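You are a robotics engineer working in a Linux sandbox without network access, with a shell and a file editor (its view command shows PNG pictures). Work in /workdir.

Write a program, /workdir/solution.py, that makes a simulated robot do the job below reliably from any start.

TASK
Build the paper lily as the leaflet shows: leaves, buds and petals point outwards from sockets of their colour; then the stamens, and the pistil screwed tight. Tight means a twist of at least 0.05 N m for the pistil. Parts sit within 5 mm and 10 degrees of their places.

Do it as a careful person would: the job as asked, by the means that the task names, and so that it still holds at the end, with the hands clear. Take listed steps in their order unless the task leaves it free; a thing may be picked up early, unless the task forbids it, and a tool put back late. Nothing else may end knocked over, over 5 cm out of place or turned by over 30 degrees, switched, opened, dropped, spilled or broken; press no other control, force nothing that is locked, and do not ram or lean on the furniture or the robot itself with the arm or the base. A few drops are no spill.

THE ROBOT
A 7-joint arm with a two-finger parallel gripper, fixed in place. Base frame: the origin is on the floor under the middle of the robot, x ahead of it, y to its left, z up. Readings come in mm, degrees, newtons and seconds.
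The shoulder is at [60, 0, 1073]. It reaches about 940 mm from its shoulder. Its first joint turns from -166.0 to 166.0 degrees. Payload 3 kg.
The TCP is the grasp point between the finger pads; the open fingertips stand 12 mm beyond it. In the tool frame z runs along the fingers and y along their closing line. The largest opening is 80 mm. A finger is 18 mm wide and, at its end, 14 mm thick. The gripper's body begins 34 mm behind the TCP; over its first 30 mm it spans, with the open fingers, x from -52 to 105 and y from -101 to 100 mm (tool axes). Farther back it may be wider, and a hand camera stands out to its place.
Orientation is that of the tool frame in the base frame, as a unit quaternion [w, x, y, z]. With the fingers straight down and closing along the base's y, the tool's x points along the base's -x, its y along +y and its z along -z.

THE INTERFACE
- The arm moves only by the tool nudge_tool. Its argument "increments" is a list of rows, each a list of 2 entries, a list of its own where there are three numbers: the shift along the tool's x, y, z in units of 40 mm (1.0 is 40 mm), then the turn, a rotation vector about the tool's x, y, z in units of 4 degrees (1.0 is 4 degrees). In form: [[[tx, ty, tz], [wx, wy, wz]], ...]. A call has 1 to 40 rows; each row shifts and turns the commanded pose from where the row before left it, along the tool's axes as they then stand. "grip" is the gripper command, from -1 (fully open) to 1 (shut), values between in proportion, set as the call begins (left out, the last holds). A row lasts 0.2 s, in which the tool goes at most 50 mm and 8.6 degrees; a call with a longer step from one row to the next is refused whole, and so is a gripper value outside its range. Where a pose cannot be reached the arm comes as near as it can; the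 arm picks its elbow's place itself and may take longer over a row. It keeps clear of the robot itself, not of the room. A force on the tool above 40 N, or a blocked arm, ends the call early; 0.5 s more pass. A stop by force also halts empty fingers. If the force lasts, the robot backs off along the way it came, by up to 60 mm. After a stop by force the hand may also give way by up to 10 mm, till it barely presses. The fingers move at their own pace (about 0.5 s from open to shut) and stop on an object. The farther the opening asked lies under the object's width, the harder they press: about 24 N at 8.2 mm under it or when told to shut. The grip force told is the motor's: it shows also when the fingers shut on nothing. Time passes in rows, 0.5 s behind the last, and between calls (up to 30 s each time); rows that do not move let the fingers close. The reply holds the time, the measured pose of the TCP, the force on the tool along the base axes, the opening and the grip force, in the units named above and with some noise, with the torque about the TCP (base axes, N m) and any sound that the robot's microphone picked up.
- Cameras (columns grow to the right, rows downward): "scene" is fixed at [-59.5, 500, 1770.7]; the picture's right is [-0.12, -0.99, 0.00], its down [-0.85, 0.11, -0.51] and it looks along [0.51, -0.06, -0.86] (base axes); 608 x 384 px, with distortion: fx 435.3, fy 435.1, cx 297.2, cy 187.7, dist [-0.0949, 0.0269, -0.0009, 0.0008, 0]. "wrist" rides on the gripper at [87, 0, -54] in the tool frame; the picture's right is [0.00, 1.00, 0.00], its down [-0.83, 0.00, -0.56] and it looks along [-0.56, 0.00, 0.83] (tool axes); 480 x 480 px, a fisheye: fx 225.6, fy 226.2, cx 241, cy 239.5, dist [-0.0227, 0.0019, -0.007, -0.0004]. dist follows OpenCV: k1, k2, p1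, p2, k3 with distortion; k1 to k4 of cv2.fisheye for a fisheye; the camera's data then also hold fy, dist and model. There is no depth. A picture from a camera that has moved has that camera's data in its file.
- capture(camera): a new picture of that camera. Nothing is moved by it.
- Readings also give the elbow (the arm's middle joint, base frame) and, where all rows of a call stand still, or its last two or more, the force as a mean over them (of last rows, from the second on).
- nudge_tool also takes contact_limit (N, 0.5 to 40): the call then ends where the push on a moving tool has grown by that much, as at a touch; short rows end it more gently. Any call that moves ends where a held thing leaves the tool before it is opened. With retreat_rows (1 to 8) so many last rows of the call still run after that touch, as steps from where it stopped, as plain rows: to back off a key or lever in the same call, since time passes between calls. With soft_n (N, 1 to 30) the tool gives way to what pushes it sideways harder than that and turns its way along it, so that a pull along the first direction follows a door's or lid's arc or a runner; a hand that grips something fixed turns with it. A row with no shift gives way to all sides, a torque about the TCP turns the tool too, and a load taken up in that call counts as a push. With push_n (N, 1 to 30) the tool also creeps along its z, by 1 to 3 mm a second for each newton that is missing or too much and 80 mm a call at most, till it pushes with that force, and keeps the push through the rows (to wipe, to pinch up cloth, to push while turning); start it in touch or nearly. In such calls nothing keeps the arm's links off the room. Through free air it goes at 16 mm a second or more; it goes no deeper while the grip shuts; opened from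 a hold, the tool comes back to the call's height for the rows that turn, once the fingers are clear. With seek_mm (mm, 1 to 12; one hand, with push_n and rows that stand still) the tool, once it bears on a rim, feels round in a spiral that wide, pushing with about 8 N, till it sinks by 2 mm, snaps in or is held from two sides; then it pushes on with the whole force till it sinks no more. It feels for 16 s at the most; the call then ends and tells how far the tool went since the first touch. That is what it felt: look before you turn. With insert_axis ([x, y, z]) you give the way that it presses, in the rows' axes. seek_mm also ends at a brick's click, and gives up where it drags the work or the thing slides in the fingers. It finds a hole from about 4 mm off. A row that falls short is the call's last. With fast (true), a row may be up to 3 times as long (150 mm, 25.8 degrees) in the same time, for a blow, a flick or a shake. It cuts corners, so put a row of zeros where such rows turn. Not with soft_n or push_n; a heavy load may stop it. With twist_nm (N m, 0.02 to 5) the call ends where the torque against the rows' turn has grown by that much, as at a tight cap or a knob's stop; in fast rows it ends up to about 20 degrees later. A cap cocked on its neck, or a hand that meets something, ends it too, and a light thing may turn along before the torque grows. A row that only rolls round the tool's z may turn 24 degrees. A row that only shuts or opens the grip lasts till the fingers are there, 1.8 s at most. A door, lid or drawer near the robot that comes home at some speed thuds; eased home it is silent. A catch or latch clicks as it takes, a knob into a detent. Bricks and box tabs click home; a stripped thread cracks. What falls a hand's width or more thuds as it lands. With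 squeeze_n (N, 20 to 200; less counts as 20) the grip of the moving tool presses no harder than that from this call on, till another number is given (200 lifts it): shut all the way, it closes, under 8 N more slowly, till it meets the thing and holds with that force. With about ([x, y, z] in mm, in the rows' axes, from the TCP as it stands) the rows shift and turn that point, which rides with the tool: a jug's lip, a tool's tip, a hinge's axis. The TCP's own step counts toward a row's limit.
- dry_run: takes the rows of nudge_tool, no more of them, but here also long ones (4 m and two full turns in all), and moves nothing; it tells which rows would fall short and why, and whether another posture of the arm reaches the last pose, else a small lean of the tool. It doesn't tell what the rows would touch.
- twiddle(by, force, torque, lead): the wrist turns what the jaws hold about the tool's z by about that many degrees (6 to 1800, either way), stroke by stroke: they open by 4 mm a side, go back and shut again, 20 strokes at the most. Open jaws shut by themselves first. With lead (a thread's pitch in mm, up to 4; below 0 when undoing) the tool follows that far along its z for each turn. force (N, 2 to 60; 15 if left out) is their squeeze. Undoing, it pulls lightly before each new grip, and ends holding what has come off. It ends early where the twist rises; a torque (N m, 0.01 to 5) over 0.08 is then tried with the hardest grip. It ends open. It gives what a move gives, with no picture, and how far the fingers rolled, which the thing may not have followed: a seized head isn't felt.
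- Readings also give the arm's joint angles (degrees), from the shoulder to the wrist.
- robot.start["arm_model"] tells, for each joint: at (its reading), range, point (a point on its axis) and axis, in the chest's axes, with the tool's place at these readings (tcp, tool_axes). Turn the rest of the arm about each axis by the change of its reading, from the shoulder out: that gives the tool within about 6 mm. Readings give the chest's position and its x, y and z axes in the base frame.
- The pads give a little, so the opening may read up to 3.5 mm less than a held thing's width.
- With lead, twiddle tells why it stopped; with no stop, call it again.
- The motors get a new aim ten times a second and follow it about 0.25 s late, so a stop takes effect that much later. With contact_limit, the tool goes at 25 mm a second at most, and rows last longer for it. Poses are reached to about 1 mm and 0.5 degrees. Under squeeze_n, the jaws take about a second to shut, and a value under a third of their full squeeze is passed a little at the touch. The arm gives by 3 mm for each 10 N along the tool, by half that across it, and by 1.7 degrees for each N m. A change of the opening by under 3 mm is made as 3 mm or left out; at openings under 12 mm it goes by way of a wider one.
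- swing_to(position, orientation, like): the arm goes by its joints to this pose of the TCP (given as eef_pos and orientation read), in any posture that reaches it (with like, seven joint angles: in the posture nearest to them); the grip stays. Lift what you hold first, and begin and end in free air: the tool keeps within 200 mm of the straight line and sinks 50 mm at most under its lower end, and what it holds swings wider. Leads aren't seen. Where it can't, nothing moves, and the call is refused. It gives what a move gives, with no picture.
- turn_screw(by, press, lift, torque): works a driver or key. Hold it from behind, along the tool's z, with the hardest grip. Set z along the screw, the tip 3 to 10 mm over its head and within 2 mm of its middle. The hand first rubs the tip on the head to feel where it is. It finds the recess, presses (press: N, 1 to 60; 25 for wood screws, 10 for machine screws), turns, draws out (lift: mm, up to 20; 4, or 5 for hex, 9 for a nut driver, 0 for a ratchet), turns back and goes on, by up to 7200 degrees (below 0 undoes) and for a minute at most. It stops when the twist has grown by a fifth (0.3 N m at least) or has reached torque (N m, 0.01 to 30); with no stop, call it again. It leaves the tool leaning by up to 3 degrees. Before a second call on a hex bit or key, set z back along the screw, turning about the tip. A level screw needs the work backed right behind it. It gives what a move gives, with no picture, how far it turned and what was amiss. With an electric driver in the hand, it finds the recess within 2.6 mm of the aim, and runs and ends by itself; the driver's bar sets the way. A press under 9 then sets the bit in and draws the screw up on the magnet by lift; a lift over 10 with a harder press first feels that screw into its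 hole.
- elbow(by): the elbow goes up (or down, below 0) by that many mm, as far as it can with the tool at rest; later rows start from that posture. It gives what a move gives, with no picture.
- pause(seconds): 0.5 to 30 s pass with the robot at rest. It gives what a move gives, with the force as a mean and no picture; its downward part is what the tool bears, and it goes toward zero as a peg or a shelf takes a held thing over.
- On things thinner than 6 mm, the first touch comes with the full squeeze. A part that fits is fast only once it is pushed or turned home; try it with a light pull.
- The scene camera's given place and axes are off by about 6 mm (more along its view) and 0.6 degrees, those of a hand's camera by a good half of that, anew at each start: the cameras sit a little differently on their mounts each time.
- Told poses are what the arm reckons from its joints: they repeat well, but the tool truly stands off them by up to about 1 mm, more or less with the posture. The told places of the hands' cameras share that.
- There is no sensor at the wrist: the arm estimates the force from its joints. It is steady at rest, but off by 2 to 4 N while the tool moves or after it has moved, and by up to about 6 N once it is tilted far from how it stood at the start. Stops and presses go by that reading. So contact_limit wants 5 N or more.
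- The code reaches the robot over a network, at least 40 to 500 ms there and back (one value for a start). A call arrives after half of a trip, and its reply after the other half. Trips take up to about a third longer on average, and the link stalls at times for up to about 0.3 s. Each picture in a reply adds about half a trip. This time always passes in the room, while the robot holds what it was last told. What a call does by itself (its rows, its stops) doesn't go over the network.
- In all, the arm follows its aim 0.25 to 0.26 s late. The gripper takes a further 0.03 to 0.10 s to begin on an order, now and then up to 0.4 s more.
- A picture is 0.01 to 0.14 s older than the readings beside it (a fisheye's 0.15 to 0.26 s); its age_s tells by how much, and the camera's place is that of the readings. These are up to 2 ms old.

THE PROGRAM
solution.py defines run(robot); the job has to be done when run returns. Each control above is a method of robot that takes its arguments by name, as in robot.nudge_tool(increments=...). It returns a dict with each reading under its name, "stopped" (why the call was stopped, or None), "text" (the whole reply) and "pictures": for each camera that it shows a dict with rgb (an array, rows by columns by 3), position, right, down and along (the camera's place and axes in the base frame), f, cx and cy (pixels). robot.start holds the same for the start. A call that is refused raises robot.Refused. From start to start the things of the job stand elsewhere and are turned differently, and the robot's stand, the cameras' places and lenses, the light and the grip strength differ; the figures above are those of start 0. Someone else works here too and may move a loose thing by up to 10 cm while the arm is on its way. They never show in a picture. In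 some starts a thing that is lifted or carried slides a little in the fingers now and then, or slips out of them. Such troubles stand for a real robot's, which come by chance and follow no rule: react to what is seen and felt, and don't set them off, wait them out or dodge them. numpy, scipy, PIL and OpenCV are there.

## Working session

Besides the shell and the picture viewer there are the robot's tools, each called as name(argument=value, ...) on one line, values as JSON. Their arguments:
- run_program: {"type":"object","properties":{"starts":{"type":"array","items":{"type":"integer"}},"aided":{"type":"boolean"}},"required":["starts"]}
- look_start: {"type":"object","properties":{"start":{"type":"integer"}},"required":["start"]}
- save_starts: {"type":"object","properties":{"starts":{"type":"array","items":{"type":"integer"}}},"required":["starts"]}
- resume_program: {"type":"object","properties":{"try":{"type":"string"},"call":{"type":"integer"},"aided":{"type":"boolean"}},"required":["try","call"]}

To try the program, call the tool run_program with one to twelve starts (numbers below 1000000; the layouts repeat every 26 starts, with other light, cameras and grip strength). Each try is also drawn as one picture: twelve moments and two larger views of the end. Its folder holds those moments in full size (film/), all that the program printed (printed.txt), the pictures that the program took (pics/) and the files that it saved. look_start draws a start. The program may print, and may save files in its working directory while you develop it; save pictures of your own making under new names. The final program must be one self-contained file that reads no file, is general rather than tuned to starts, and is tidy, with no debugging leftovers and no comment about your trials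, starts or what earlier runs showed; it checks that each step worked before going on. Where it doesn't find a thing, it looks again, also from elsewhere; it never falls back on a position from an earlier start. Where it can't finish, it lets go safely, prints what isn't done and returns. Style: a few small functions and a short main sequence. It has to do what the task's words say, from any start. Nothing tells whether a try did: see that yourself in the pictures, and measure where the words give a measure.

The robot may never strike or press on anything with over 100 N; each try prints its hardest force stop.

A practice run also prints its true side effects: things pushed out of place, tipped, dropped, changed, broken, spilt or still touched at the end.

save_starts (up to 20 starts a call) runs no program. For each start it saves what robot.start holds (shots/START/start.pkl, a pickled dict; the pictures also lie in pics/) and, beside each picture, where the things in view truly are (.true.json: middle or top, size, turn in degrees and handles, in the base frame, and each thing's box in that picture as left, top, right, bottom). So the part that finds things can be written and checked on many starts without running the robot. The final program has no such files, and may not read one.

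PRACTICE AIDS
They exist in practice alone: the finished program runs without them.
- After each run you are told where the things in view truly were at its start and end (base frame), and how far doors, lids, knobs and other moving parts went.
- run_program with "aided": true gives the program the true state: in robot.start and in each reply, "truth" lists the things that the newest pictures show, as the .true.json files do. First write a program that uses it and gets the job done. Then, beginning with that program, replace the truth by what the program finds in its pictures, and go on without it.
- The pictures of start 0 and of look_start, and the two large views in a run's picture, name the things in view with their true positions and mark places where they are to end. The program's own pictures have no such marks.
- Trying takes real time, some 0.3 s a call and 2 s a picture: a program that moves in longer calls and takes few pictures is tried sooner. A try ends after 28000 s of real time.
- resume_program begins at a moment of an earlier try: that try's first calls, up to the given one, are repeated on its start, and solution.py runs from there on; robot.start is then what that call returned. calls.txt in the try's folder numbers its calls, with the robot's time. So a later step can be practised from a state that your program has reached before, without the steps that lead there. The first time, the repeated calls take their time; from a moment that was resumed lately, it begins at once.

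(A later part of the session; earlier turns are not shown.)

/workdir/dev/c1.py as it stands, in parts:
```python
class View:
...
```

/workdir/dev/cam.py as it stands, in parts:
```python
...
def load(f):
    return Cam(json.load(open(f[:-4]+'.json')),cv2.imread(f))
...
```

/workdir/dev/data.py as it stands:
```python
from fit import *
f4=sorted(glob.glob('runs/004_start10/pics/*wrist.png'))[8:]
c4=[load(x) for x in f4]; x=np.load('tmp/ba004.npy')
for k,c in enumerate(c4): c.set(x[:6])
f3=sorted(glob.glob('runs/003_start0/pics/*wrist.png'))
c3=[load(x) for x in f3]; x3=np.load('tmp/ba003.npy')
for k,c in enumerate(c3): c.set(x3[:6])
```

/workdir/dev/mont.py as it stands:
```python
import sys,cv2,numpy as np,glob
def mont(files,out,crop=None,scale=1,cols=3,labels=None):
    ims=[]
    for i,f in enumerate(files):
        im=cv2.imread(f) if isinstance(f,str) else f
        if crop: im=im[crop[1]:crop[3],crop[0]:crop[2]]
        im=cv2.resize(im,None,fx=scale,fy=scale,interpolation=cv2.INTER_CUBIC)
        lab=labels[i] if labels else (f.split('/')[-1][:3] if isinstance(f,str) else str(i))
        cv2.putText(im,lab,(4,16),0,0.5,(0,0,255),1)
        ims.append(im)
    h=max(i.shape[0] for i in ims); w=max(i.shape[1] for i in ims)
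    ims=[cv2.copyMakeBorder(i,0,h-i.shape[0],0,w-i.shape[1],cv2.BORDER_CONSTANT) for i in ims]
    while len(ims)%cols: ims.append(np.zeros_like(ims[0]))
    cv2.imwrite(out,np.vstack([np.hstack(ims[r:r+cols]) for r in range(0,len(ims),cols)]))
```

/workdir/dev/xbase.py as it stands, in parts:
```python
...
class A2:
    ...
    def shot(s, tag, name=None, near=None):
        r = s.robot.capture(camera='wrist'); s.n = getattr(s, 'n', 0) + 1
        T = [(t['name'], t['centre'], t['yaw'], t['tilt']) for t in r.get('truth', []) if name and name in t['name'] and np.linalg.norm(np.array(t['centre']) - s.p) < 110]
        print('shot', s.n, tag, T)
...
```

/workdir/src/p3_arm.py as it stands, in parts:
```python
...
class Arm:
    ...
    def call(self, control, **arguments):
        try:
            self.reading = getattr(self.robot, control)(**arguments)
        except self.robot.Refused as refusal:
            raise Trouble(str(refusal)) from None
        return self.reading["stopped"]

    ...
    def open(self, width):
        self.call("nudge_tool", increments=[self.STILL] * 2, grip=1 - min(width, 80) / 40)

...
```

View /workdir/tmp/a.png

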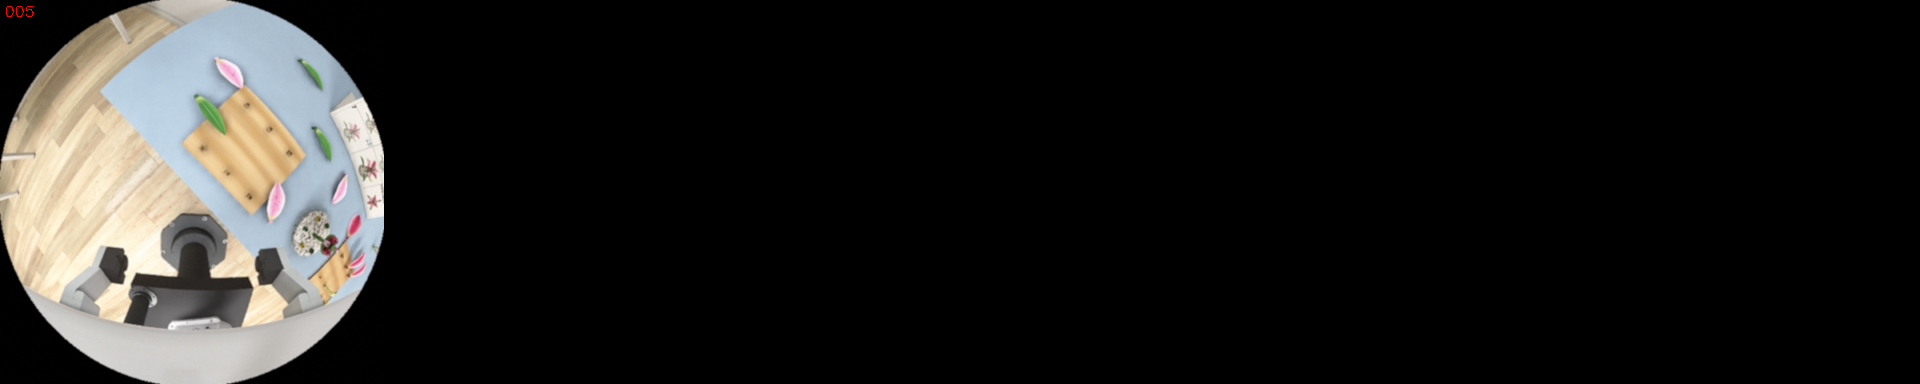

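```bash
cd /workdir && ls && cat src/p0_head.py src/p3_arm.py dev/c1.py
```

```text
dev
pics
py
runs
shots
solution.py
src
start0
tmp
"""Builds the paper lily. Lengths are in mm, angles in degrees, poses are 4 x 4 matrices."""
from dataclasses import dataclass, field
from functools import cached_property, lru_cache
from itertools import product

import cv2
import numpy as np
from scipy import ndimage
from scipy.spatial import ConvexHull, cKDTree
from scipy.spatial.transform import Rotation

TABLE = 740.0
SHOULDER = np.array([60.0, 0.0, 1073.0])
X, Y, Z = np.eye(3)


class Trouble(Exception):
    """A step did not work out; the caller looks again and retries."""


# ---------------------------------------------------------------- poses

def unit(vector):
    return np.asarray(vector, float) / np.linalg.norm(vector)


def shift(*offset):
    pose = np.eye(4)
    pose[:3, 3] = np.hstack(offset)
    return pose


def turn(axis, angle):
    pose = np.eye(4)
    pose[:3, :3] = cv2.Rodrigues(np.radians(angle) * np.asarray(axis, float))[0]
    return pose


def apply(pose, points):
    return np.asarray(points) @ pose[:3, :3].T + pose[:3, 3]


def inverse(pose):
    return np.linalg.inv(pose)


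def placed(pose, position):
    """The orientation of a pose at another position."""
    return shift(np.asarray(position) - pose[:3, 3]) @ pose


def twisted(pose, twist):
    """A pose shifted by twist[:3] and turned about its own origin by twist[3:]."""
    return placed(turn(twist[3:], 1) @ pose, pose[:3, 3] + twist[:3])


def difference(pose, other):
    """The twist that takes a pose to another."""
    rotation = Rotation.from_matrix(other[:3, :3] @ pose[:3, :3].T)
    return np.r_[other[:3, 3] - pose[:3, 3], rotation.as_rotvec(degrees=True)]


def apart(pose, other):
    """Distance and angle between two poses."""
    return np.linalg.norm(difference(pose, other).reshape(2, 3), axis=1)


def tilt(pose):
    return np.degrees(np.arccos(np.clip(pose[2, 2], -1, 1)))


def azimuth(vector):
    return np.degrees(np.arctan2(vector[1], vector[0]))


def heading(angle):
    return turn(Z, angle)[:3, 0]


def radius(position):
    return np.linalg.norm((position - SHOULDER)[..., :2], axis=-1)


def downward(camera_side, lean=0.0):
    """A tool that points down, leaning its fingers towards the camera's side."""
    return turn(Z, camera_side) @ turn(Y, -lean) @ turn(X, 180)


# ---------------------------------------------------------------- the arm

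class Joints:
    """The arm's kinematics, to tell beforehand what it can reach and how it gets there."""

    def __init__(self, start):
        model, chest = start["arm_model"], np.array(start["chest position"])
        self.zero = np.array(model["at"])
        self.low, self.high = (np.array(model["range"]) + [5, -5]).T
        self.low[3] = 36
        self.points = model["point"] + chest
        self.axes = np.array([unit(axis) for axis in model["axis"]])
        self.tool = shift(model["tcp"] + chest)
        self.tool[:3, :3] = np.transpose(model["tool_axes"])

    def forward(self, angles):
        """Tool poses, joint positions and joint axes for rows of joint angles."""
        poses = np.tile(np.eye(4), (len(angles), 1, 1))
        points, axes = [], []
        for point, axis, angle in zip(self.points, self.axes, np.radians(angles - self.zero).T):
            points.append(poses[:, :3, :3] @ point + poses[:, :3, 3])
            axes.append(poses[:, :3, :3] @ axis)
            cross, angle = np.cross(np.eye(3), axis), angle[:, None, None]
            spin = np.eye(3) + np.sin(angle) * cross + (1 - np.cos(angle)) * cross @ cross
            poses[:, :3, :3] = poses[:, :3, :3] @ spin
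            poses[:, :3, 3] = points[-1] - poses[:, :3, :3] @ point
        return poses @ self.tool, np.stack(points, 1), np.stack(axes, 1)

    def solve(self, goal, near=None):
        """Joint angles for a tool pose, close to the given ones if any, or None."""
        if stretch(goal) > 720:
            return None
        side = azimuth(goal[:3, 3] - SHOULDER)
        seeds = [[side, 25, 0, 100, wrist, 60, roll] for wrist in (-50, 0, 50) for roll in (-170, -45, 80)]
        angles = np.array(seeds if near is None else [near], float)
        for step in range(45):
            poses, points, axes = self.forward(angles)
            spin = Rotation.from_matrix(goal[:3, :3] @ poses[:, :3, :3].transpose(0, 2, 1))
            error = np.hstack([(goal[:3, 3] - poses[:, :3, 3]) / 300, spin.as_rotvec()])[..., None]
            good = np.linalg.norm(error, axis=(1, 2)) < 0.003
            if good.any() and (step >= 20 or near is not None):
                angles = angles[good]
                return angles[np.argmin(abs(angles[:, 2]) + 0.3 * abs(angles[:, 4]) + 0.1 * abs(angles[:, 6] + 45))]
            slopes = np.concatenate([np.cross(axes, poses[:, None, :3, 3] - points) / 300, axes], 2)
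            back = slopes @ np.linalg.inv(slopes.transpose(0, 2, 1) @ slopes + 1e-3 * np.eye(6))
            relax = -np.radians(angles * np.eye(7)[2])[..., None] * (0.2 if step < 15 and near is None else 0)
            change = np.degrees(back @ (error - slopes.transpose(0, 2, 1) @ relax) + relax)[..., 0]
            change /= np.maximum(1, abs(change).max(1, keepdims=True) / 25)
            angles = np.clip(angles + change, self.low, self.high)
        return None


def stretch(tool):
    """The least distance from the shoulder to the wrist for a tool pose; the arm spans 719 mm."""
    shoulder = apply(inverse(tool), SHOULDER) + 210 * Z
    return np.hypot(np.hypot(*shoulder[:2]) - 88, shoulder[2])


class Arm:
    """The robot's controls in terms of poses."""
    STILL = [[0, 0, 0], [0, 0, 0]]

    def __init__(self, robot):
        self.robot, self.reading = robot, robot.start
        self.joints = Joints(robot.start)
        self.aim = self.pose
        self.mount = np.eye(4)

    @property
    def pose(self):
        pose = shift(self.reading["eef_pos"])
        pose[:3, :3] = Rotation.from_quat(np.roll(self.reading["orientation"], -1)).as_matrix()
        return pose

    @property
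    def angles(self):
        return np.array(self.reading["joint angles"])

    @property
    def opening(self):
        return self.reading["opening"]

    def call(self, control, **arguments):
        try:
            self.reading = getattr(self.robot, control)(**arguments)
        except self.robot.Refused as refusal:
            raise Trouble(str(refusal)) from None
        return self.reading["stopped"]

    def glide(self, goal, step=45.0, rest=1, **options):
        """Moves the tool in a straight line. Returns why it stopped short, or None."""
        twist = difference(self.aim, goal)
        distance, angle = apart(self.aim, goal)
        count = int(max(distance / step, angle / min(8, step))) + 1
        rows = []
        for row in range(count):
            axes = twisted(self.aim, twist * row / count)[:3, :3]
            rows.append([(twist[:3] @ axes / count / 40).tolist(), (twist[3:] @ axes / count / 4).tolist()])
        rows += [self.STILL] * rest
        for first in range(0, len(rows), 40):
            stopped = self.call("nudge_tool", increments=rows[first:first + 40], **options)
            if stopped:
                self.aim = self.pose
                return stopped
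        self.aim = goal
        return None

    def settle(self, goal, step=15.0):
        """Moves to a pose and takes out most of what the arm falls short by."""
        stopped = self.glide(goal, step, rest=2)
        for _ in range(2):
            error = difference(self.pose, goal)
            if stopped or np.linalg.norm(error[:3]) < 0.55:
                break
            self.aim = twisted(goal, -0.75 * error)
            stopped = self.glide(goal, rest=2)
        return stopped

    def swing(self, goal, angles):
        orientation = np.roll(Rotation.from_matrix(goal[:3, :3]).as_quat(), 1)
        stopped = self.call("swing_to", position=goal[:3, 3].tolist(), orientation=orientation.tolist(),
                            like=angles.tolist())
        self.aim = self.pose if stopped else goal
        return stopped

    def open(self, width):
        self.call("nudge_tool", increments=[self.STILL] * 2, grip=1 - min(width, 80) / 40)

    def shut(self, force):
        stopped = self.call("nudge_tool", increments=[self.STILL] * 2, grip=1, squeeze_n=force)
        if stopped:
            self.aim = self.pose
        return stopped

    def look(self):
        self.call("nudge_tool", increments=[self.STILL])
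        self.call("capture", camera="wrist")
        return View(self.reading["pictures"]["wrist"], self)

class View:
    def __init__(s, pic, arm): s.pic = pic; s.tool = arm.pose; s.opening = arm.opening; s.truth = arm.reading.get('truth')
def run(robot):
    import pickle
    arm = Arm(robot); out = []
    def go(g):
        q = arm.joints.solve(g)
        if q is None: print('no ik'); return
        arm.swing(g, q); v = arm.look(); out.append(dict(pic=v.pic, tool=v.tool, opening=v.opening, truth=v.truth))
    arm.glide(placed(arm.aim, np.r_[arm.aim[:2, 3], 1070]))
    for r, azs in ((510, (100, 73, 45, 17, -10)), (720, (-8, 18, 45, 72, 98))):
        for az in azs: go(placed(downward(az - 8, 25), SHOULDER + r * heading(az) - 13 * Z))
    S = np.array([t for o in out for t in o['truth'] if 'stand' in t['name']][0]['centre']); az = azimuth(S - SHOULDER)
    for a in (-20, -100, -180, -265):
        R = downward(az + a, 0); go(placed(R, np.r_[S[:2], 935] - 10 * heading(az + a)))
    pickle.dump(dict(views=out, start={k: v for k, v in robot.start.items()}), open('survey.pkl', 'wb'))
```

```bash
cd /workdir && cat dev/fit.py && cat dev/cam.py && cat tmp/t.py && cat tmp/t3.py
```

```text
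import sys; sys.path.insert(0,'/workdir/dev')
from cam import *
from mont import mont
def box(sx,sy,z0,z1): return np.array([[x*sx/2,y*sy/2,z] for x in(-1,1) for y in(-1,1) for z in(z0,z1)],float)
def lathe(prof,n=16):
    a=np.arange(n)*2*np.pi/n
    return np.array([[r*np.cos(t),r*np.sin(t),z] for z,r in prof for t in a])
def rod(a,b,prof,n=12):
    a=np.array(a,float); d=np.array(b)-a; L=np.linalg.norm(d); d=d/L
    u=np.cross(d,[0,1,0.01]); u/=np.linalg.norm(u)
    return lathe([(s*L,r) for s,r in prof],n)@np.array([u,np.cross(d,u),d])+a
S=np.array([0,.06,.14,.25,.37,.5,.62,.74,.84,.93,1])
def blade(p):
    x0,z0,L,a0,a1,a2,mid=p[:7]; w=np.r_[p[7:17],0.3]; k=np.r_[p[17:27],0]
    s=np.linspace(0,1,101); a=np.radians(a0+a1*s+a2*s*s)
    c=np.stack([np.r_[0,np.cumsum(np.cos((a[1:]+a[:-1])/2))]*L/100+x0,0*s,np.r_[0,np.cumsum(np.sin((a[1:]+a[:-1])/2))]*L/100+z0],1)
    i=np.round(S*100).astype(int); c=c[i]; n=np.stack([-np.sin(a[i]),0*S,np.cos(a[i])],1)
    G=np.stack([c+np.outer(w*t,[0,1,0])+n*(k*h)[:,None] for t,h in((-1,1),(-.5,mid),(0,0),(.5,mid),(1,1))],1)
    return [G[i:i+2,j:j+2].reshape(4,3) for i in range(10) for j in range(4)]
def hub(h): return [box(h[0],h[1],-h[2]/2,h[2]/2),box(h[3],h[3],-h[2]/2-h[4],-h[2]/2)]
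def petal(p): return hub(p[:5])+blade(p[5:])
HS=np.array([0,.06,.15,.28,.42,.56,.7,.82,.92,1])
def bud(p):
    h=p[:5]; x0,x1,z1,x2,z2,x3,z3,r=p[5:13]
    return hub(h)+[rod([x0,0,h[2]/2-1],[x1,0,z1],[(0,r),(1,r)]),rod([x1,0,z1],[x2,0,z2],[(0,r),(1,r)]),rod([x2,0,z2],[x3,0,z3],list(zip(HS,p[13:23])),20)]
def contour(pieces,cam,pose,labels=None,sp=2.5):
    """samples on the outline: vertex ids, weights, normals"""
    V=np.vstack(pieces)@pose[1].T+pose[0]; uv=cam.proj(V); K=4
    lo=np.floor(uv.min(0))-4; sz=np.minimum((uv.max(0)-lo+5)*K,2400).astype(int); mask=np.zeros(sz[::-1],np.uint8)
    o=np.r_[0,np.cumsum([len(p) for p in pieces])]; A=[];B=[];Lb=[]
    dep=[np.linalg.norm(V[o[k]:o[k+1]].mean(0)-cam.p) for k in range(len(pieces))]
    for k in np.argsort(dep)[::-1]:
        q=uv[o[k]:o[k+1]]; h=cv2.convexHull(q.astype(np.float32),returnPoints=False)[:,0]
        l=1 if labels is None else labels[k]
        cv2.fillConvexPoly(mask,np.round((q[h]-lo)*K*16).astype(np.int32),int(l),8,4); A.append(h+o[k]); B.append(np.roll(h,-1)+o[k]); Lb.append(np.full(len(h),l))
    A=np.concatenate(A);B=np.concatenate(B);Lb=np.concatenate(Lb); d=uv[B]-uv[A]; L=np.linalg.norm(d,axis=1)+1e-9
    cum=np.r_[0,np.cumsum(L)]; s=np.arange(sp/2,cum[-1],sp); e=np.searchsorted(cum,s)-1; t=(s-cum[e])/L[e]
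    n=np.stack([d[e,1],-d[e,0]],1)/L[e,None]; x=uv[A[e]]+d[e]*t[:,None]
    def at(z):
        z=np.clip(np.round((z-lo)*K).astype(int),0,sz-1); return mask[z[:,1],z[:,0]]
    ok=(at(x+.5*n)!=Lb[e])&(at(x+2*n)!=Lb[e])&(at(x-.3*n)==Lb[e])&(at(x-1.5*n)==Lb[e])
    return A[e][ok],B[e][ok],t[ok],n[ok],Lb[e][ok]
def search(img,x,n,R,prob=None):
    d=np.arange(-R-3,R+3.01,.5); P=(x[:,None]+n[:,None]*d[:,None]).astype(np.float32)
    I=cv2.remap(img,P[...,0],P[...,1],cv2.INTER_CUBIC)
    g=np.linalg.norm(I[:,7:-5]-I[:,5:-7],axis=2); dd=d[6:-6]; sc=g*np.exp(-.5*(dd/R)**2)
    if prob is not None:
        p=prob(I); sc=sc*(np.clip(p[:,2:-10]-p[:,10:-2],0,1)+.02)
    k=np.clip(sc.argmax(1),1,len(dd)-2); r=np.arange(len(x))
    for _ in range(2):
        k=np.clip(k+np.argmax(np.stack([g[r,k-1],g[r,k],g[r,k+1]]),0)-1,1,len(dd)-2)
    a,b,c=g[r,k-1],g[r,k],g[r,k+1]
    return dd[k]+np.clip(.25*(a-c)/np.minimum(a-2*b+c,-1e-6),-.5,.5),np.clip(sc.max(1)/8,0,1)
def mkpose(v): return v[:3],Rot.from_rotvec(v[3:6]).as_matrix()
def fit(model,p,insts,prior,Rs,free=True,labels=None,verbose=True,viewsd=.4):
    """insts: list of [posevec,cams,prob]"""
    p=np.array(p,float); p0=p.copy(); nv=sum(len(i[1]) for i in insts); sh=np.zeros((nv,2))
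    for R in Rs:
        pcs=model(p); obs=[]; k=0
        for ii,(v,cams,prob) in enumerate(insts):
            V=np.vstack(pcs)@mkpose(v)[1].T+v[:3]
            for c in cams:
                A,B,t,n,_=contour(pcs,c,mkpose(v),labels,1.5); x=c.proj(V[A]+(V[B]-V[A])*t[:,None])+sh[k]
                d,w=search(c.img.astype(np.float32),x,n,R,prob); obs.append((ii,c,A,B,t,n,x+n*d[:,None],w,k)); k+=1
        m=len(p) if free else 0
        def res(z):
            V0=np.vstack(model(z[:m]) if free else pcs); out=[]; s=z[m+6*len(insts):].reshape(-1,2)
            Vs=[V0@mkpose(z[m+6*i:m+6*i+6])[1].T+z[m+6*i:m+6*i+3] for i in range(len(insts))]
            for ii,c,A,B,t,n,y,w,k in obs:
                V=Vs[ii]; out.append(((c.proj(V[A]+(V[B]-V[A])*t[:,None])+s[k]-y)*n).sum(1))
            return np.concatenate(out),np.r_[prior(z[:m],p0) if free else [],s.ravel()/viewsd*2]
        z=np.r_[p[:m],np.concatenate([i[0] for i in insts]),sh.ravel()]; W=np.concatenate([o[7] for o in obs])
        for it in range(2):
            e,pr=res(z); J=np.stack([(np.concatenate(res(z+1e-4*u))-np.r_[e,pr])/1e-4 for u in np.eye(len(z))],1)
            w=np.r_[np.sqrt(W/(1+(e/(.25*R))**2))/max(.3,.25*R),np.ones(len(pr))]
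            z=z-np.linalg.lstsq(J*w[:,None],np.r_[e,pr]*w,rcond=None)[0]
        if free: p=z[:m]
        for i,I in enumerate(insts): I[0]=z[m+6*i:m+6*i+6]
        sh=z[m+6*len(insts):].reshape(-1,2)
    if verbose: print('med err',np.median(abs(e)).round(3),'in1',(abs(e)<1).mean().round(2),'shift rms',sh.std().round(2))
    return p
def show(pcs,v,cams,out,labels=None,cols=4,size=380):
    ims=[]
    for c in cams:
        V=np.vstack(pcs)@mkpose(v)[1].T+v[:3]; A,B,t,n,_=contour(pcs,c,mkpose(v),labels,1.5); x=c.proj(V[A]+(V[B]-V[A])*t[:,None])
        m=(x.min(0)+x.max(0))/2; K=size/((x.max(0)-x.min(0)).max()+14)
        im=cv2.warpAffine(c.img,np.array([[K,0,size/2-K*m[0]],[0,K,size/2-K*m[1]]]),(size,size),flags=cv2.INTER_CUBIC)
        for u in (x-m)*K+size/2: cv2.circle(im,(int(round(u[0])),int(round(u[1]))),1,(255,0,0),-1)
        ims.append(im)
    if out: mont(ims,out,cols=cols)
    return ims
def pv(p,yaw,pitch,roll): return np.r_[p,Rot.from_euler('ZYX',[yaw,pitch,roll],degrees=True).as_rotvec()]
def eul(v): return np.r_[v[:3],Rot.from_rotvec(v[3:]).as_euler('ZYX',degrees=True)].round(1)
def uvw(I):
    L=np.log(np.maximum(I,0)+8); return L[...,2]-L[...,1],L[...,0]-L[...,1]
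def greenish(I):
    u,v=uvw(I); return np.clip((-(v+1.65*u)-.15)/.3,0,1)
def rosy(I):
    u,v=uvw(I); return np.clip((u+.06)/.06,0,1)*np.clip((v+.3)/.12,0,1)
import numpy as np, cv2, json, glob
from scipy.spatial.transform import Rotation as Rot
from scipy.optimize import least_squares
class Cam:
    def __init__(s,d,img=None):
        s.d=d; s.p0=np.array(d['position'],float)
        R=np.column_stack([d['right'],d['down'],d['along']]); s.R0=Rot.from_matrix(R).as_matrix()
        s.f=np.array([d['f'],d['fy']]); s.c=np.array([d['cx'],d['cy']]); s.k=np.array(d['dist']); s.fish=d['model']=='fisheye'
        s.img=img; s.set(np.zeros(6))
    def set(s,m):
        s.p=s.p0+s.R0@m[:3]; s.R=s.R0@Rot.from_rotvec(np.radians(m[3:6])).as_matrix(); return s
    def proj(s,P):
        q=(np.asarray(P,float)-s.p)@s.R
        if s.fish:
            r=np.hypot(q[...,0],q[...,1])+1e-9; t=np.arctan2(r,q[...,2]); t2=t*t
            k=s.k; td=t*(1+t2*(k[0]+t2*(k[1]+t2*(k[2]+t2*k[3]))))
            return q[...,:2]*(td/r)[...,None]*s.f+s.c
        x=q[...,0]/q[...,2]; y=q[...,1]/q[...,2]; r2=x*x+y*y; k=s.k
        g=1+r2*(k[0]+r2*(k[1]+r2*k[4]))
        return np.stack([x*g+2*k[2]*x*y+k[3]*(r2+2*x*x),y*g+k[2]*(r2+2*y*y)+2*k[3]*x*y],-1)*s.f+s.c
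    def rays(s,uv):
        m=(np.asarray(uv,float)-s.c)/s.f
        if s.fish:
            td=np.hypot(m[...,0],m[...,1])+1e-9; t=td.copy(); k=s.k
            for _ in range(12):
                t2=t*t; t=td/(1+t2*(k[0]+t2*(k[1]+t2*(k[2]+t2*k[3]))))
            q=np.concatenate([m*(np.sin(t)/td)[...,None],np.cos(t)[...,None]],-1)
        else:
            u=cv2.undistortPoints(m.reshape(-1,1,2),np.eye(3),s.k).reshape(m.shape)
            q=np.concatenate([u,np.ones(u.shape[:-1]+(1,))],-1); q/=np.linalg.norm(q,axis=-1,keepdims=True)
        return q@s.R.T
    def onz(s,uv,z):
        d=s.rays(uv); return s.p+d*((z-s.p[2])/d[...,2])[...,None]
def load(f):
    return Cam(json.load(open(f[:-4]+'.json')),cv2.imread(f))
def tri(cams,uvs):
    A=np.zeros((3,3)); b=np.zeros(3)
    for c,u in zip(cams,uvs):
        d=c.rays(np.array(u,float)); M=np.eye(3)-np.outer(d,d); A+=M; b+=M@c.p
    return np.linalg.solve(A,b)
def ba(cams,verbose=True,maxd=450):
    sift=cv2.SIFT_create(contrastThreshold=0.02); F=[]
    for c in cams:
        g=cv2.resize(cv2.cvtColor(c.img,cv2.COLOR_BGR2GRAY),None,fx=2,fy=2,interpolation=cv2.INTER_CUBIC)
        m=np.zeros(g.shape,np.uint8); cv2.circle(m,(480,480),400,255,-1); m[600:]=0
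        k,d=sift.detectAndCompute(g,m); F.append(((np.array([x.pt for x in k])-0.25+0.5)/2-0.5,d))
    M=[]; bf=cv2.BFMatcher()
    for i in range(len(cams)):
        for j in range(i):
            if np.linalg.norm(cams[i].p-cams[j].p)<25: continue
            mm=[(a.queryIdx,a.trainIdx) for a,b in bf.knnMatch(F[i][1],F[j][1],k=2) if a.distance<0.7*b.distance]
            if len(mm)<8: continue
            mm=np.array(mm); M.append((i,j,F[i][0][mm[:,0]],F[j][0][mm[:,1]]))
    def epi(i,j,u,v):
        a=cams[i].rays(u); b=cams[j].rays(v); t=cams[j].p-cams[i].p; n=np.cross(a,b); nn=np.linalg.norm(n,axis=1)+1e-9
        s1=np.einsum('ij,ij->i',np.cross(t,b),n)/nn**2; s2=np.einsum('ij,ij->i',np.cross(t,a),n)/nn**2
        return (n@t)/nn/np.hypot(s1,s2)*225,s1,s2
    M2=[]
    for i,j,u,v in M:
        e,s1,s2=epi(i,j,u,v); ok=(abs(e)<8)&(s1>60)&(s2>60)&(s1<maxd)&(s2<maxd)
        if ok.sum()>=6: M2.append((i,j,u[ok],v[ok]))
    def res(x):
        for k,c in enumerate(cams): c.set(x[:6]+x[6+6*k:12+6*k])
        return np.concatenate([epi(*m)[0]/0.25 for m in M2]+[x[:6]/[4,4,4,.4,.4,.4],(x[6:].reshape(-1,6)/[.2,.2,.2,.04,.04,.04]).ravel()])
    r=least_squares(res,np.zeros(6+6*len(cams)),loss='soft_l1',max_nfev=30); e=res(r.x)
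    if verbose:
        C=np.linalg.inv(r.jac.T@r.jac)
        print('n',sum(len(m[2]) for m in M2),'mount',r.x[:6].round(2),'sd',np.sqrt(np.diag(C))[:6].round(2),'med',np.median(abs(e))*.25)
        print('perview rms',r.x[6:].reshape(-1,6).std(0).round(3))
    return r.x
from data import *
import pickle
# pad model from the two calibrated runs: the camera in the tool frame
def pads(p,op=80):
    hx,y0,y1,z0,z1,c,b=p
    prof=[(-hx,z0),(hx,z0),(hx,z1-c),(hx-c,z1),(-hx+c,z1),(-hx,z1-c)]
    zc=(z0+z1)/2
    P=np.array([[x,y,z] for x,z in prof for y in (y0+b,y1)]+[[x*(1-b*.6/hx),y0,zc+(z-zc)*(1-b*.6/hx)] for x,z in prof])
    return [(P+[0,op/2,0])*[1,s,1] for s in(1,-1)]
def toolcam(c,f,p,q):
    R=Rot.from_quat(q[1:]+q[:1]).as_matrix(); c.p=R.T@(c.p-p); c.R=R.T@c.R; return c
def dark(I): return np.clip((110-I.mean(-1))/30,0,1)
s0=pickle.load(open('shots/0/start.pkl','rb')); s10=pickle.load(open('shots/10/start.pkl','rb'))
out=[]
for s,n,m,avg in((s0,0,x3[:6],f3[1:]),(s10,10,x[:6],f4)):
    c=load(f'shots/{n}/pics/000_wrist.png').set(m); c.img=np.mean([cv2.imread(k) for k in avg],0).astype(np.uint8)
    R=np.array(s['arm_model']['tool_axes']).T; c.p=R.T@(c.p-s['eef_pos']); c.R=R.T@c.R; print(c.p.round(2),c.R[:,2].round(4))
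    out.append(c)
I=[[np.zeros(6),[c],dark] for c in out]
p=np.array([8.8,0,9.5,-5.6,12.2,2.5,1.2])
p=fit(pads,p,I,lambda p,p0:(p-p0)/[.2,.1,.5,.3,.1,1,1],[3,2,2,1.5,1.5],viewsd=.001)
print(p.round(2),[eul(i[0]) for i in I])
ims=[]
for i,c in zip(I,out):
    for k in (0,1): ims+=show(pads(p)[k:k+1],i[0],[c],None,size=330)
mont(ims,'tmp/a.png',cols=4)
for n in range(13):
    s=pickle.load(open(f'shots/{n}/start.pkl','rb')); c=load(f'shots/{n}/pics/000_wrist.png'); R=np.array(s['arm_model']['tool_axes']).T; c.p=R.T@(c.p-s['eef_pos']); c.R=R.T@c.R
    J=[[np.zeros(6),[c],dark]]; fit(pads,p,J,None,[12,8,5,3,2,1.5,1.5],free=False,viewsd=.001,verbose=False)
    print(n,c.p.round(1),c.R[:,2].round(3),c.f,c.c,(J[0][0][:3]@c.R).round(1),np.degrees(J[0][0][3:]@c.R).round(1))
from fit import *
import pickle
from scipy.spatial import ConvexHull
M=pickle.load(open('tmp/M.pkl','rb')); print(M.keys())
def ypr(*a): return Rot.from_euler('ZYX', a, degrees=True).as_matrix()
def samples(pcs,sp=1.2):
    out=[]
    for p in pcs:
        tris=[p[[0,1,2]],p[[1,2,3]]] if len(p)==4 else p[ConvexHull(p).simplices]
        for a,b,c in tris:
            n=int(max(np.linalg.norm(b-a),np.linalg.norm(c-a),np.linalg.norm(c-b))/sp)+1
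            i,j=np.mgrid[:n+1,:n+1].reshape(2,-1); k=i+j<=n
            out.append(a+np.outer(i[k]/n,b-a)+np.outer(j[k]/n,c-a))
    P=np.vstack(out); return P[np.unique(np.round(P/sp*1.5).astype(int),axis=0,return_index=True)[1]]
def prism(xz,y0,y1): return np.array([[x,y,z] for x,z in xz for y in(y0,y1)],float)
def hand(w):
    f=np.array([[x,y+w/2,z] for x in(-9,9) for y,z in((0,12.2),(14,12.2),(0,-6),(14.5,-6))],float)
    g=np.array([[x,y+w/2,z] for x in(-10,10) for y,z in((4,-6),(14.5,-6),(8,-35),(27,-35),(26,-22))],float)
    H=[f,f*[1,-1,1],g,g*[1,-1,1],prism([(-21,-34.7),(21,-34.7),(28,-60),(-28,-60),(28,-100),(-28,-100)],-102,102),prism([(-52,-45),(-25,-45),(-52,-82),(-25,-82)],-17,17),
      prism([(100,-53),(116,-72),(93,-87),(77,-68)],-15,15),prism([(25,-92),(80,-67),(88,-82),(25,-110)],-6,6)]
    return H,[np.unique(ConvexHull(h).equations.round(5),axis=0) for h in H]
def clear(H,p,R,P):
    q=(P-p)@R; q=q[np.linalg.norm(q,axis=1)<170]
    return np.array([(q@E[:,:3].T+E[:,3]).max(1).min() for E in H[1]])
def at(P,az,r,z,pitch=0): return (P@ypr(0,pitch,0).T+[r,0,z])@ypr(az,0,0).T
st=[lathe([(88,28),(94,28)],32),lathe([(22,5.6),(90,5.6)]),lathe([(94,7.5),(113,7.5)]),lathe([(113,2.7),(138,2.7)])]
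for az in(90,210,330): st+=[at(box(11.3,11.3,94,106.5),az,21,0),at(box(11.3,11.3,94,113),az+60,18,0),at(box(11.3,11.3,22,33.5),az,48,0)]
ST=samples(st); parts={k:samples(bud(v[0]) if k=='bud' else petal(v[0])) for k,v in M.items()}
Rz=np.array([[1,0,0],[0,-1,0],[0,0,-1.]])
if __name__=='__main__':
  P=np.vstack([ST]+[at(parts['pink'],az,21,109.6,4) for az in(90,210)]); blade_=parts['red'][(parts['red'][:,0]>4.5)]
  for m in (0,15,20,25):
    w=8.6*np.cos(np.radians(m))+6.2*np.sin(np.radians(m)); H=hand(w)
    for side in(0,180):
      for lean in(-20,-10,0,10,20):
        Rg=ypr(0,0,m)@ypr(0,lean,0)@ypr(side,0,0)@Rz; best=None
        for gx in np.arange(-8.5,8.6,.5):
            g=np.array([gx,0,9.3]); 
            if clear(H,-Rg@g,Rg,blade_).min()<1.2: continue
            for h in np.arange(0,11,.5):
                Rs=ypr(150,0,0); c=clear(H,Rs@([18,0,116.1+h]-Rg@g),Rs@Rg,P)
                if c.min()>0: break
            if best is None or h<best[0]: best=(h,gx,c.round(0))
        print('mismatch',m,'camera',['out','in'][side>0],'lean',lean,best)
```

```bash
cd /workdir && python3 - <<'E'
import re
s=open('src/p3_arm.py').read()
s=s.replace('''        self.call("nudge_tool", increments=[self.STILL])
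        self.call("capture", camera="wrist")
        return View(self.reading["pictures"]["wrist"], self)
''','''        self.call("nudge_tool", increments=[self.STILL])
        self.shot = self.robot.capture(camera="wrist")
        return View(self.shot["pictures"]["wrist"], self)
''')
open('src/p3_arm.py','w').write(s)
s=open('dev/c1.py').read()
s=s.replace("arm.reading.get('truth')","arm.shot.get('truth')")
open('dev/c1.py','w').write(s)
E
cat src/p0_head.py src/p3_arm.py dev/c1.py > solution.py; cat dev/mont.py; ls runs; ls shots/0 shots/0/pics; ./py - <<'E'
import pickle
s=pickle.load(open('shots/1/start.pkl','rb')); print(s.keys()); print({k:v for k,v in s['pictures']['wrist'].items() if k!='rgb'}); print({k:v for k,v in s['pictures']['scene'].items() if k!='rgb'})
E
head -c 1500 shots/1/pics/000_scene.true.json
```

```text
import sys,cv2,numpy as np,glob
def mont(files,out,crop=None,scale=1,cols=3,labels=None):
    ims=[]
    for i,f in enumerate(files):
        im=cv2.imread(f) if isinstance(f,str) else f
        if crop: im=im[crop[1]:crop[3],crop[0]:crop[2]]
        im=cv2.resize(im,None,fx=scale,fy=scale,interpolation=cv2.INTER_CUBIC)
        lab=labels[i] if labels else (f.split('/')[-1][:3] if isinstance(f,str) else str(i))
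        cv2.putText(im,lab,(4,16),0,0.5,(0,0,255),1)
        ims.append(im)
    h=max(i.shape[0] for i in ims); w=max(i.shape[1] for i in ims)
    ims=[cv2.copyMakeBorder(i,0,h-i.shape[0],0,w-i.shape[1],cv2.BORDER_CONSTANT) for i in ims]
    while len(ims)%cols: ims.append(np.zeros_like(ims[0]))
    cv2.imwrite(out,np.vstack([np.hstack(ims[r:r+cols]) for r in range(0,len(ims),cols)]))
002_start1
003_start0
004_start10
005_start10
006_start10
007_start3
008_start3
009_start10
010_start10
011_start10
012_start10
013_start10
014_start10
015_start0
015_start10
015_start5
015_start6
016_start1
shots/0:
pics
start.pkl

shots/0/pics:
000_scene.json
000_scene.png
000_scene.true.json
000_wrist.json
000_wrist.png
000_wrist.true.json
dict_keys(['stopped', 'text', 'clock', 'eef_pos', 'orientation', 'contact_force', 'ft_torque', 'opening', 'gripper_force', 'joint angles', 'elbow', 'chest position', 'chest axes', 'pictures', 'arm_model'])
{'position': array([ -40.9,  423.1, 1089.9]), 'right': array([9.e-04, 1.e+00, 4.e-04]), 'down': array([ 0.8272, -0.0009,  0.5619]), 'along': array([ 5.619e-01, -2.000e-04, -8.272e-01]), 'f': 225.6, 'cx': 241.0, 'cy': 239.5, 'fy': 226.2, 'dist': array([-0.0227,  0.0019, -0.007 , -0.0004]), 'model': 'fisheye', 'age_s': 0.235}
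{'position': array([-364.6,  827.8, 1537.7]), 'right': array([-0.3603, -0.9328,  0.    ]), 'down': array([-0.6625,  0.2559, -0.704 ]), 'along': array([ 0.6568, -0.2537, -0.7102]), 'f': 400.8, 'cx': 297.2, 'cy': 187.7, 'fy': 400.6, 'dist': array([-0.0949,  0.0269, -0.0009,  0.0008,  0.    ]), 'model': 'radial', 'age_s': 0.09}
{"time_s": 0.0, "things": [{"name": "flower stand", "centre": [311.0, 391.0, 809.0], "size": [136.0, 136.0, 138.0], "yaw": 63.0, "tilt": 0, "foot_top_z": [740.0, 878.0], "box": [337, 155, 386, 210]}, {"name": "paper leaf", "centre": [3.0, 668.0, 749.0], "size": [112.0, 31.0, 40.0], "yaw": -52.0, "tilt": 12, "foot_top_z": [717.0, 781.0], "box": [295, 297, 324, 341]}, {"name": "paper leaf", "centre": [296.0, 846.0, 745.0], "size": [112.0, 31.0, 40.0], "yaw": -45.0, "tilt": 17, "foot_top_z": [709.0, 781.0], "box": [187, 225, 215, 259]}, {"name": "paper leaf", "centre": [316.0, 637.0, 745.0], "size": [112.0, 31.0, 40.0], "yaw": -48.0, "tilt": 17, "foot_top_z": [709.0, 781.0], "box": [265, 200, 288, 229]}, {"name": "paper bud", "centre": [554.0, 63.0, 750.0], "size": [87.0, 18.0, 50.0], "yaw": -91.0, "tilt": 90, "foot_top_z": [738.0, 763.0], "box": [400, 117, 415, 122]}, {"name": "pink petal", "centre": [43.0, 782.0, 749.0], "size": [100.0, 44.0, 40.0], "yaw": -52.0, "tilt": 14, "foot_top_z": [717.0, 781.0], "box": [238, 300, 268, 340]}, {"name": "pink petal", "centre": [166.0, 477.0, 749.0], "size": [100.0, 44.0, 40.0], "yaw": 85.0, "tilt": 14, "foot_top_z": [717.0, 781.0], "box": [337, 226, 376, 242]}, {"name": "pink petal", "centre": [402.0, 522.0, 745.0], "size": [100.0, 44.0, 40.0], "yaw": -115.0, "tilt": 19, "foot_top_z": [709.0, 780.0], "box": [288, 173, 324, 185]}, {"name": "red petal", "centre": [528.0, 396.0, 746.0], "size": [96.0, 52.0, 52.0],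 "yaw": 41.0, "tilt": 48, "
```

run_program(starts=[1], aided=true)

```text
start 1: the program ran to its end; ended at 47 s after 43 calls; force stops 0; side effects: none; picture: runs/017_start1/film.png
truly, at the start (base frame, mm): flower stand middle [311.0, 391.0, 809.0], turned 63.0 degrees; paper leaf middle [3.0, 668.0, 749.0], turned -52.0 degrees; paper leaf middle [296.0, 846.0, 745.0], turned -45.0 degrees; paper leaf middle [316.0, 637.0, 745.0], turned -48.0 degrees; paper bud middle [554.0, 63.0, 750.0], turned -91.0 degrees; pink petal middle [43.0, 782.0, 749.0], turned -52.0 degrees; pink petal middle [166.0, 477.0, 749.0], turned 85.0 degrees; pink petal middle [402.0, 522.0, 745.0], turned -115.0 degrees; red petal middle [528.0, 396.0, 746.0], turned 41.0 degrees; red petal middle [583.0, 270.0, 773.0], turned 44.0 degrees; red petal middle [636.0, 217.0, 773.0], turned 44.0 degrees; stamen ring middle [776.0, 281.0, 766.0], turned 142.0 degrees; pistil middle [462.0, 173.0, 783.0], turned -136.0 degrees; peg board middle [98.0, 599.0, 750.0], turned -42.0 degrees
truly, at the end (base frame, mm): flower stand middle [311.0, 391.0, 809.0], turned 63.0 degrees; paper leaf middle [3.0, 668.0, 749.0], turned -52.0 degrees; paper leaf middle [296.0, 846.0, 745.0], turned -45.0 degrees; paper leaf middle [316.0, 637.0, 745.0], turned -48.0 degrees; paper bud middle [639.0, -37.0, 747.0], turned 32.0 degrees; paper bud middle [554.0, 63.0, 750.0], turned -91.0 degrees; pink petal middle [43.0, 782.0, 749.0], turned -52.0 degrees; pink petal middle [166.0, 477.0, 749.0], turned 85.0 degrees; pink petal middle [402.0, 522.0, 745.0], turned -115.0 degrees; red petal middle [528.0, 396.0, 746.0], turned 41.0 degrees; red petal middle [583.0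, 270.0, 773.0], turned 44.0 degrees; red petal middle [636.0, 217.0, 773.0], turned 44.0 degrees; stamen ring middle [776.0, 281.0, 766.0], turned 142.0 degrees; pistil middle [462.0, 173.0, 783.0], turned -136.0 degrees; peg board middle [505.0, 194.0, 750.0], turned -46.0 degrees; peg board middle [98.0, 599.0, 750.0], turned -42.0 degrees
```

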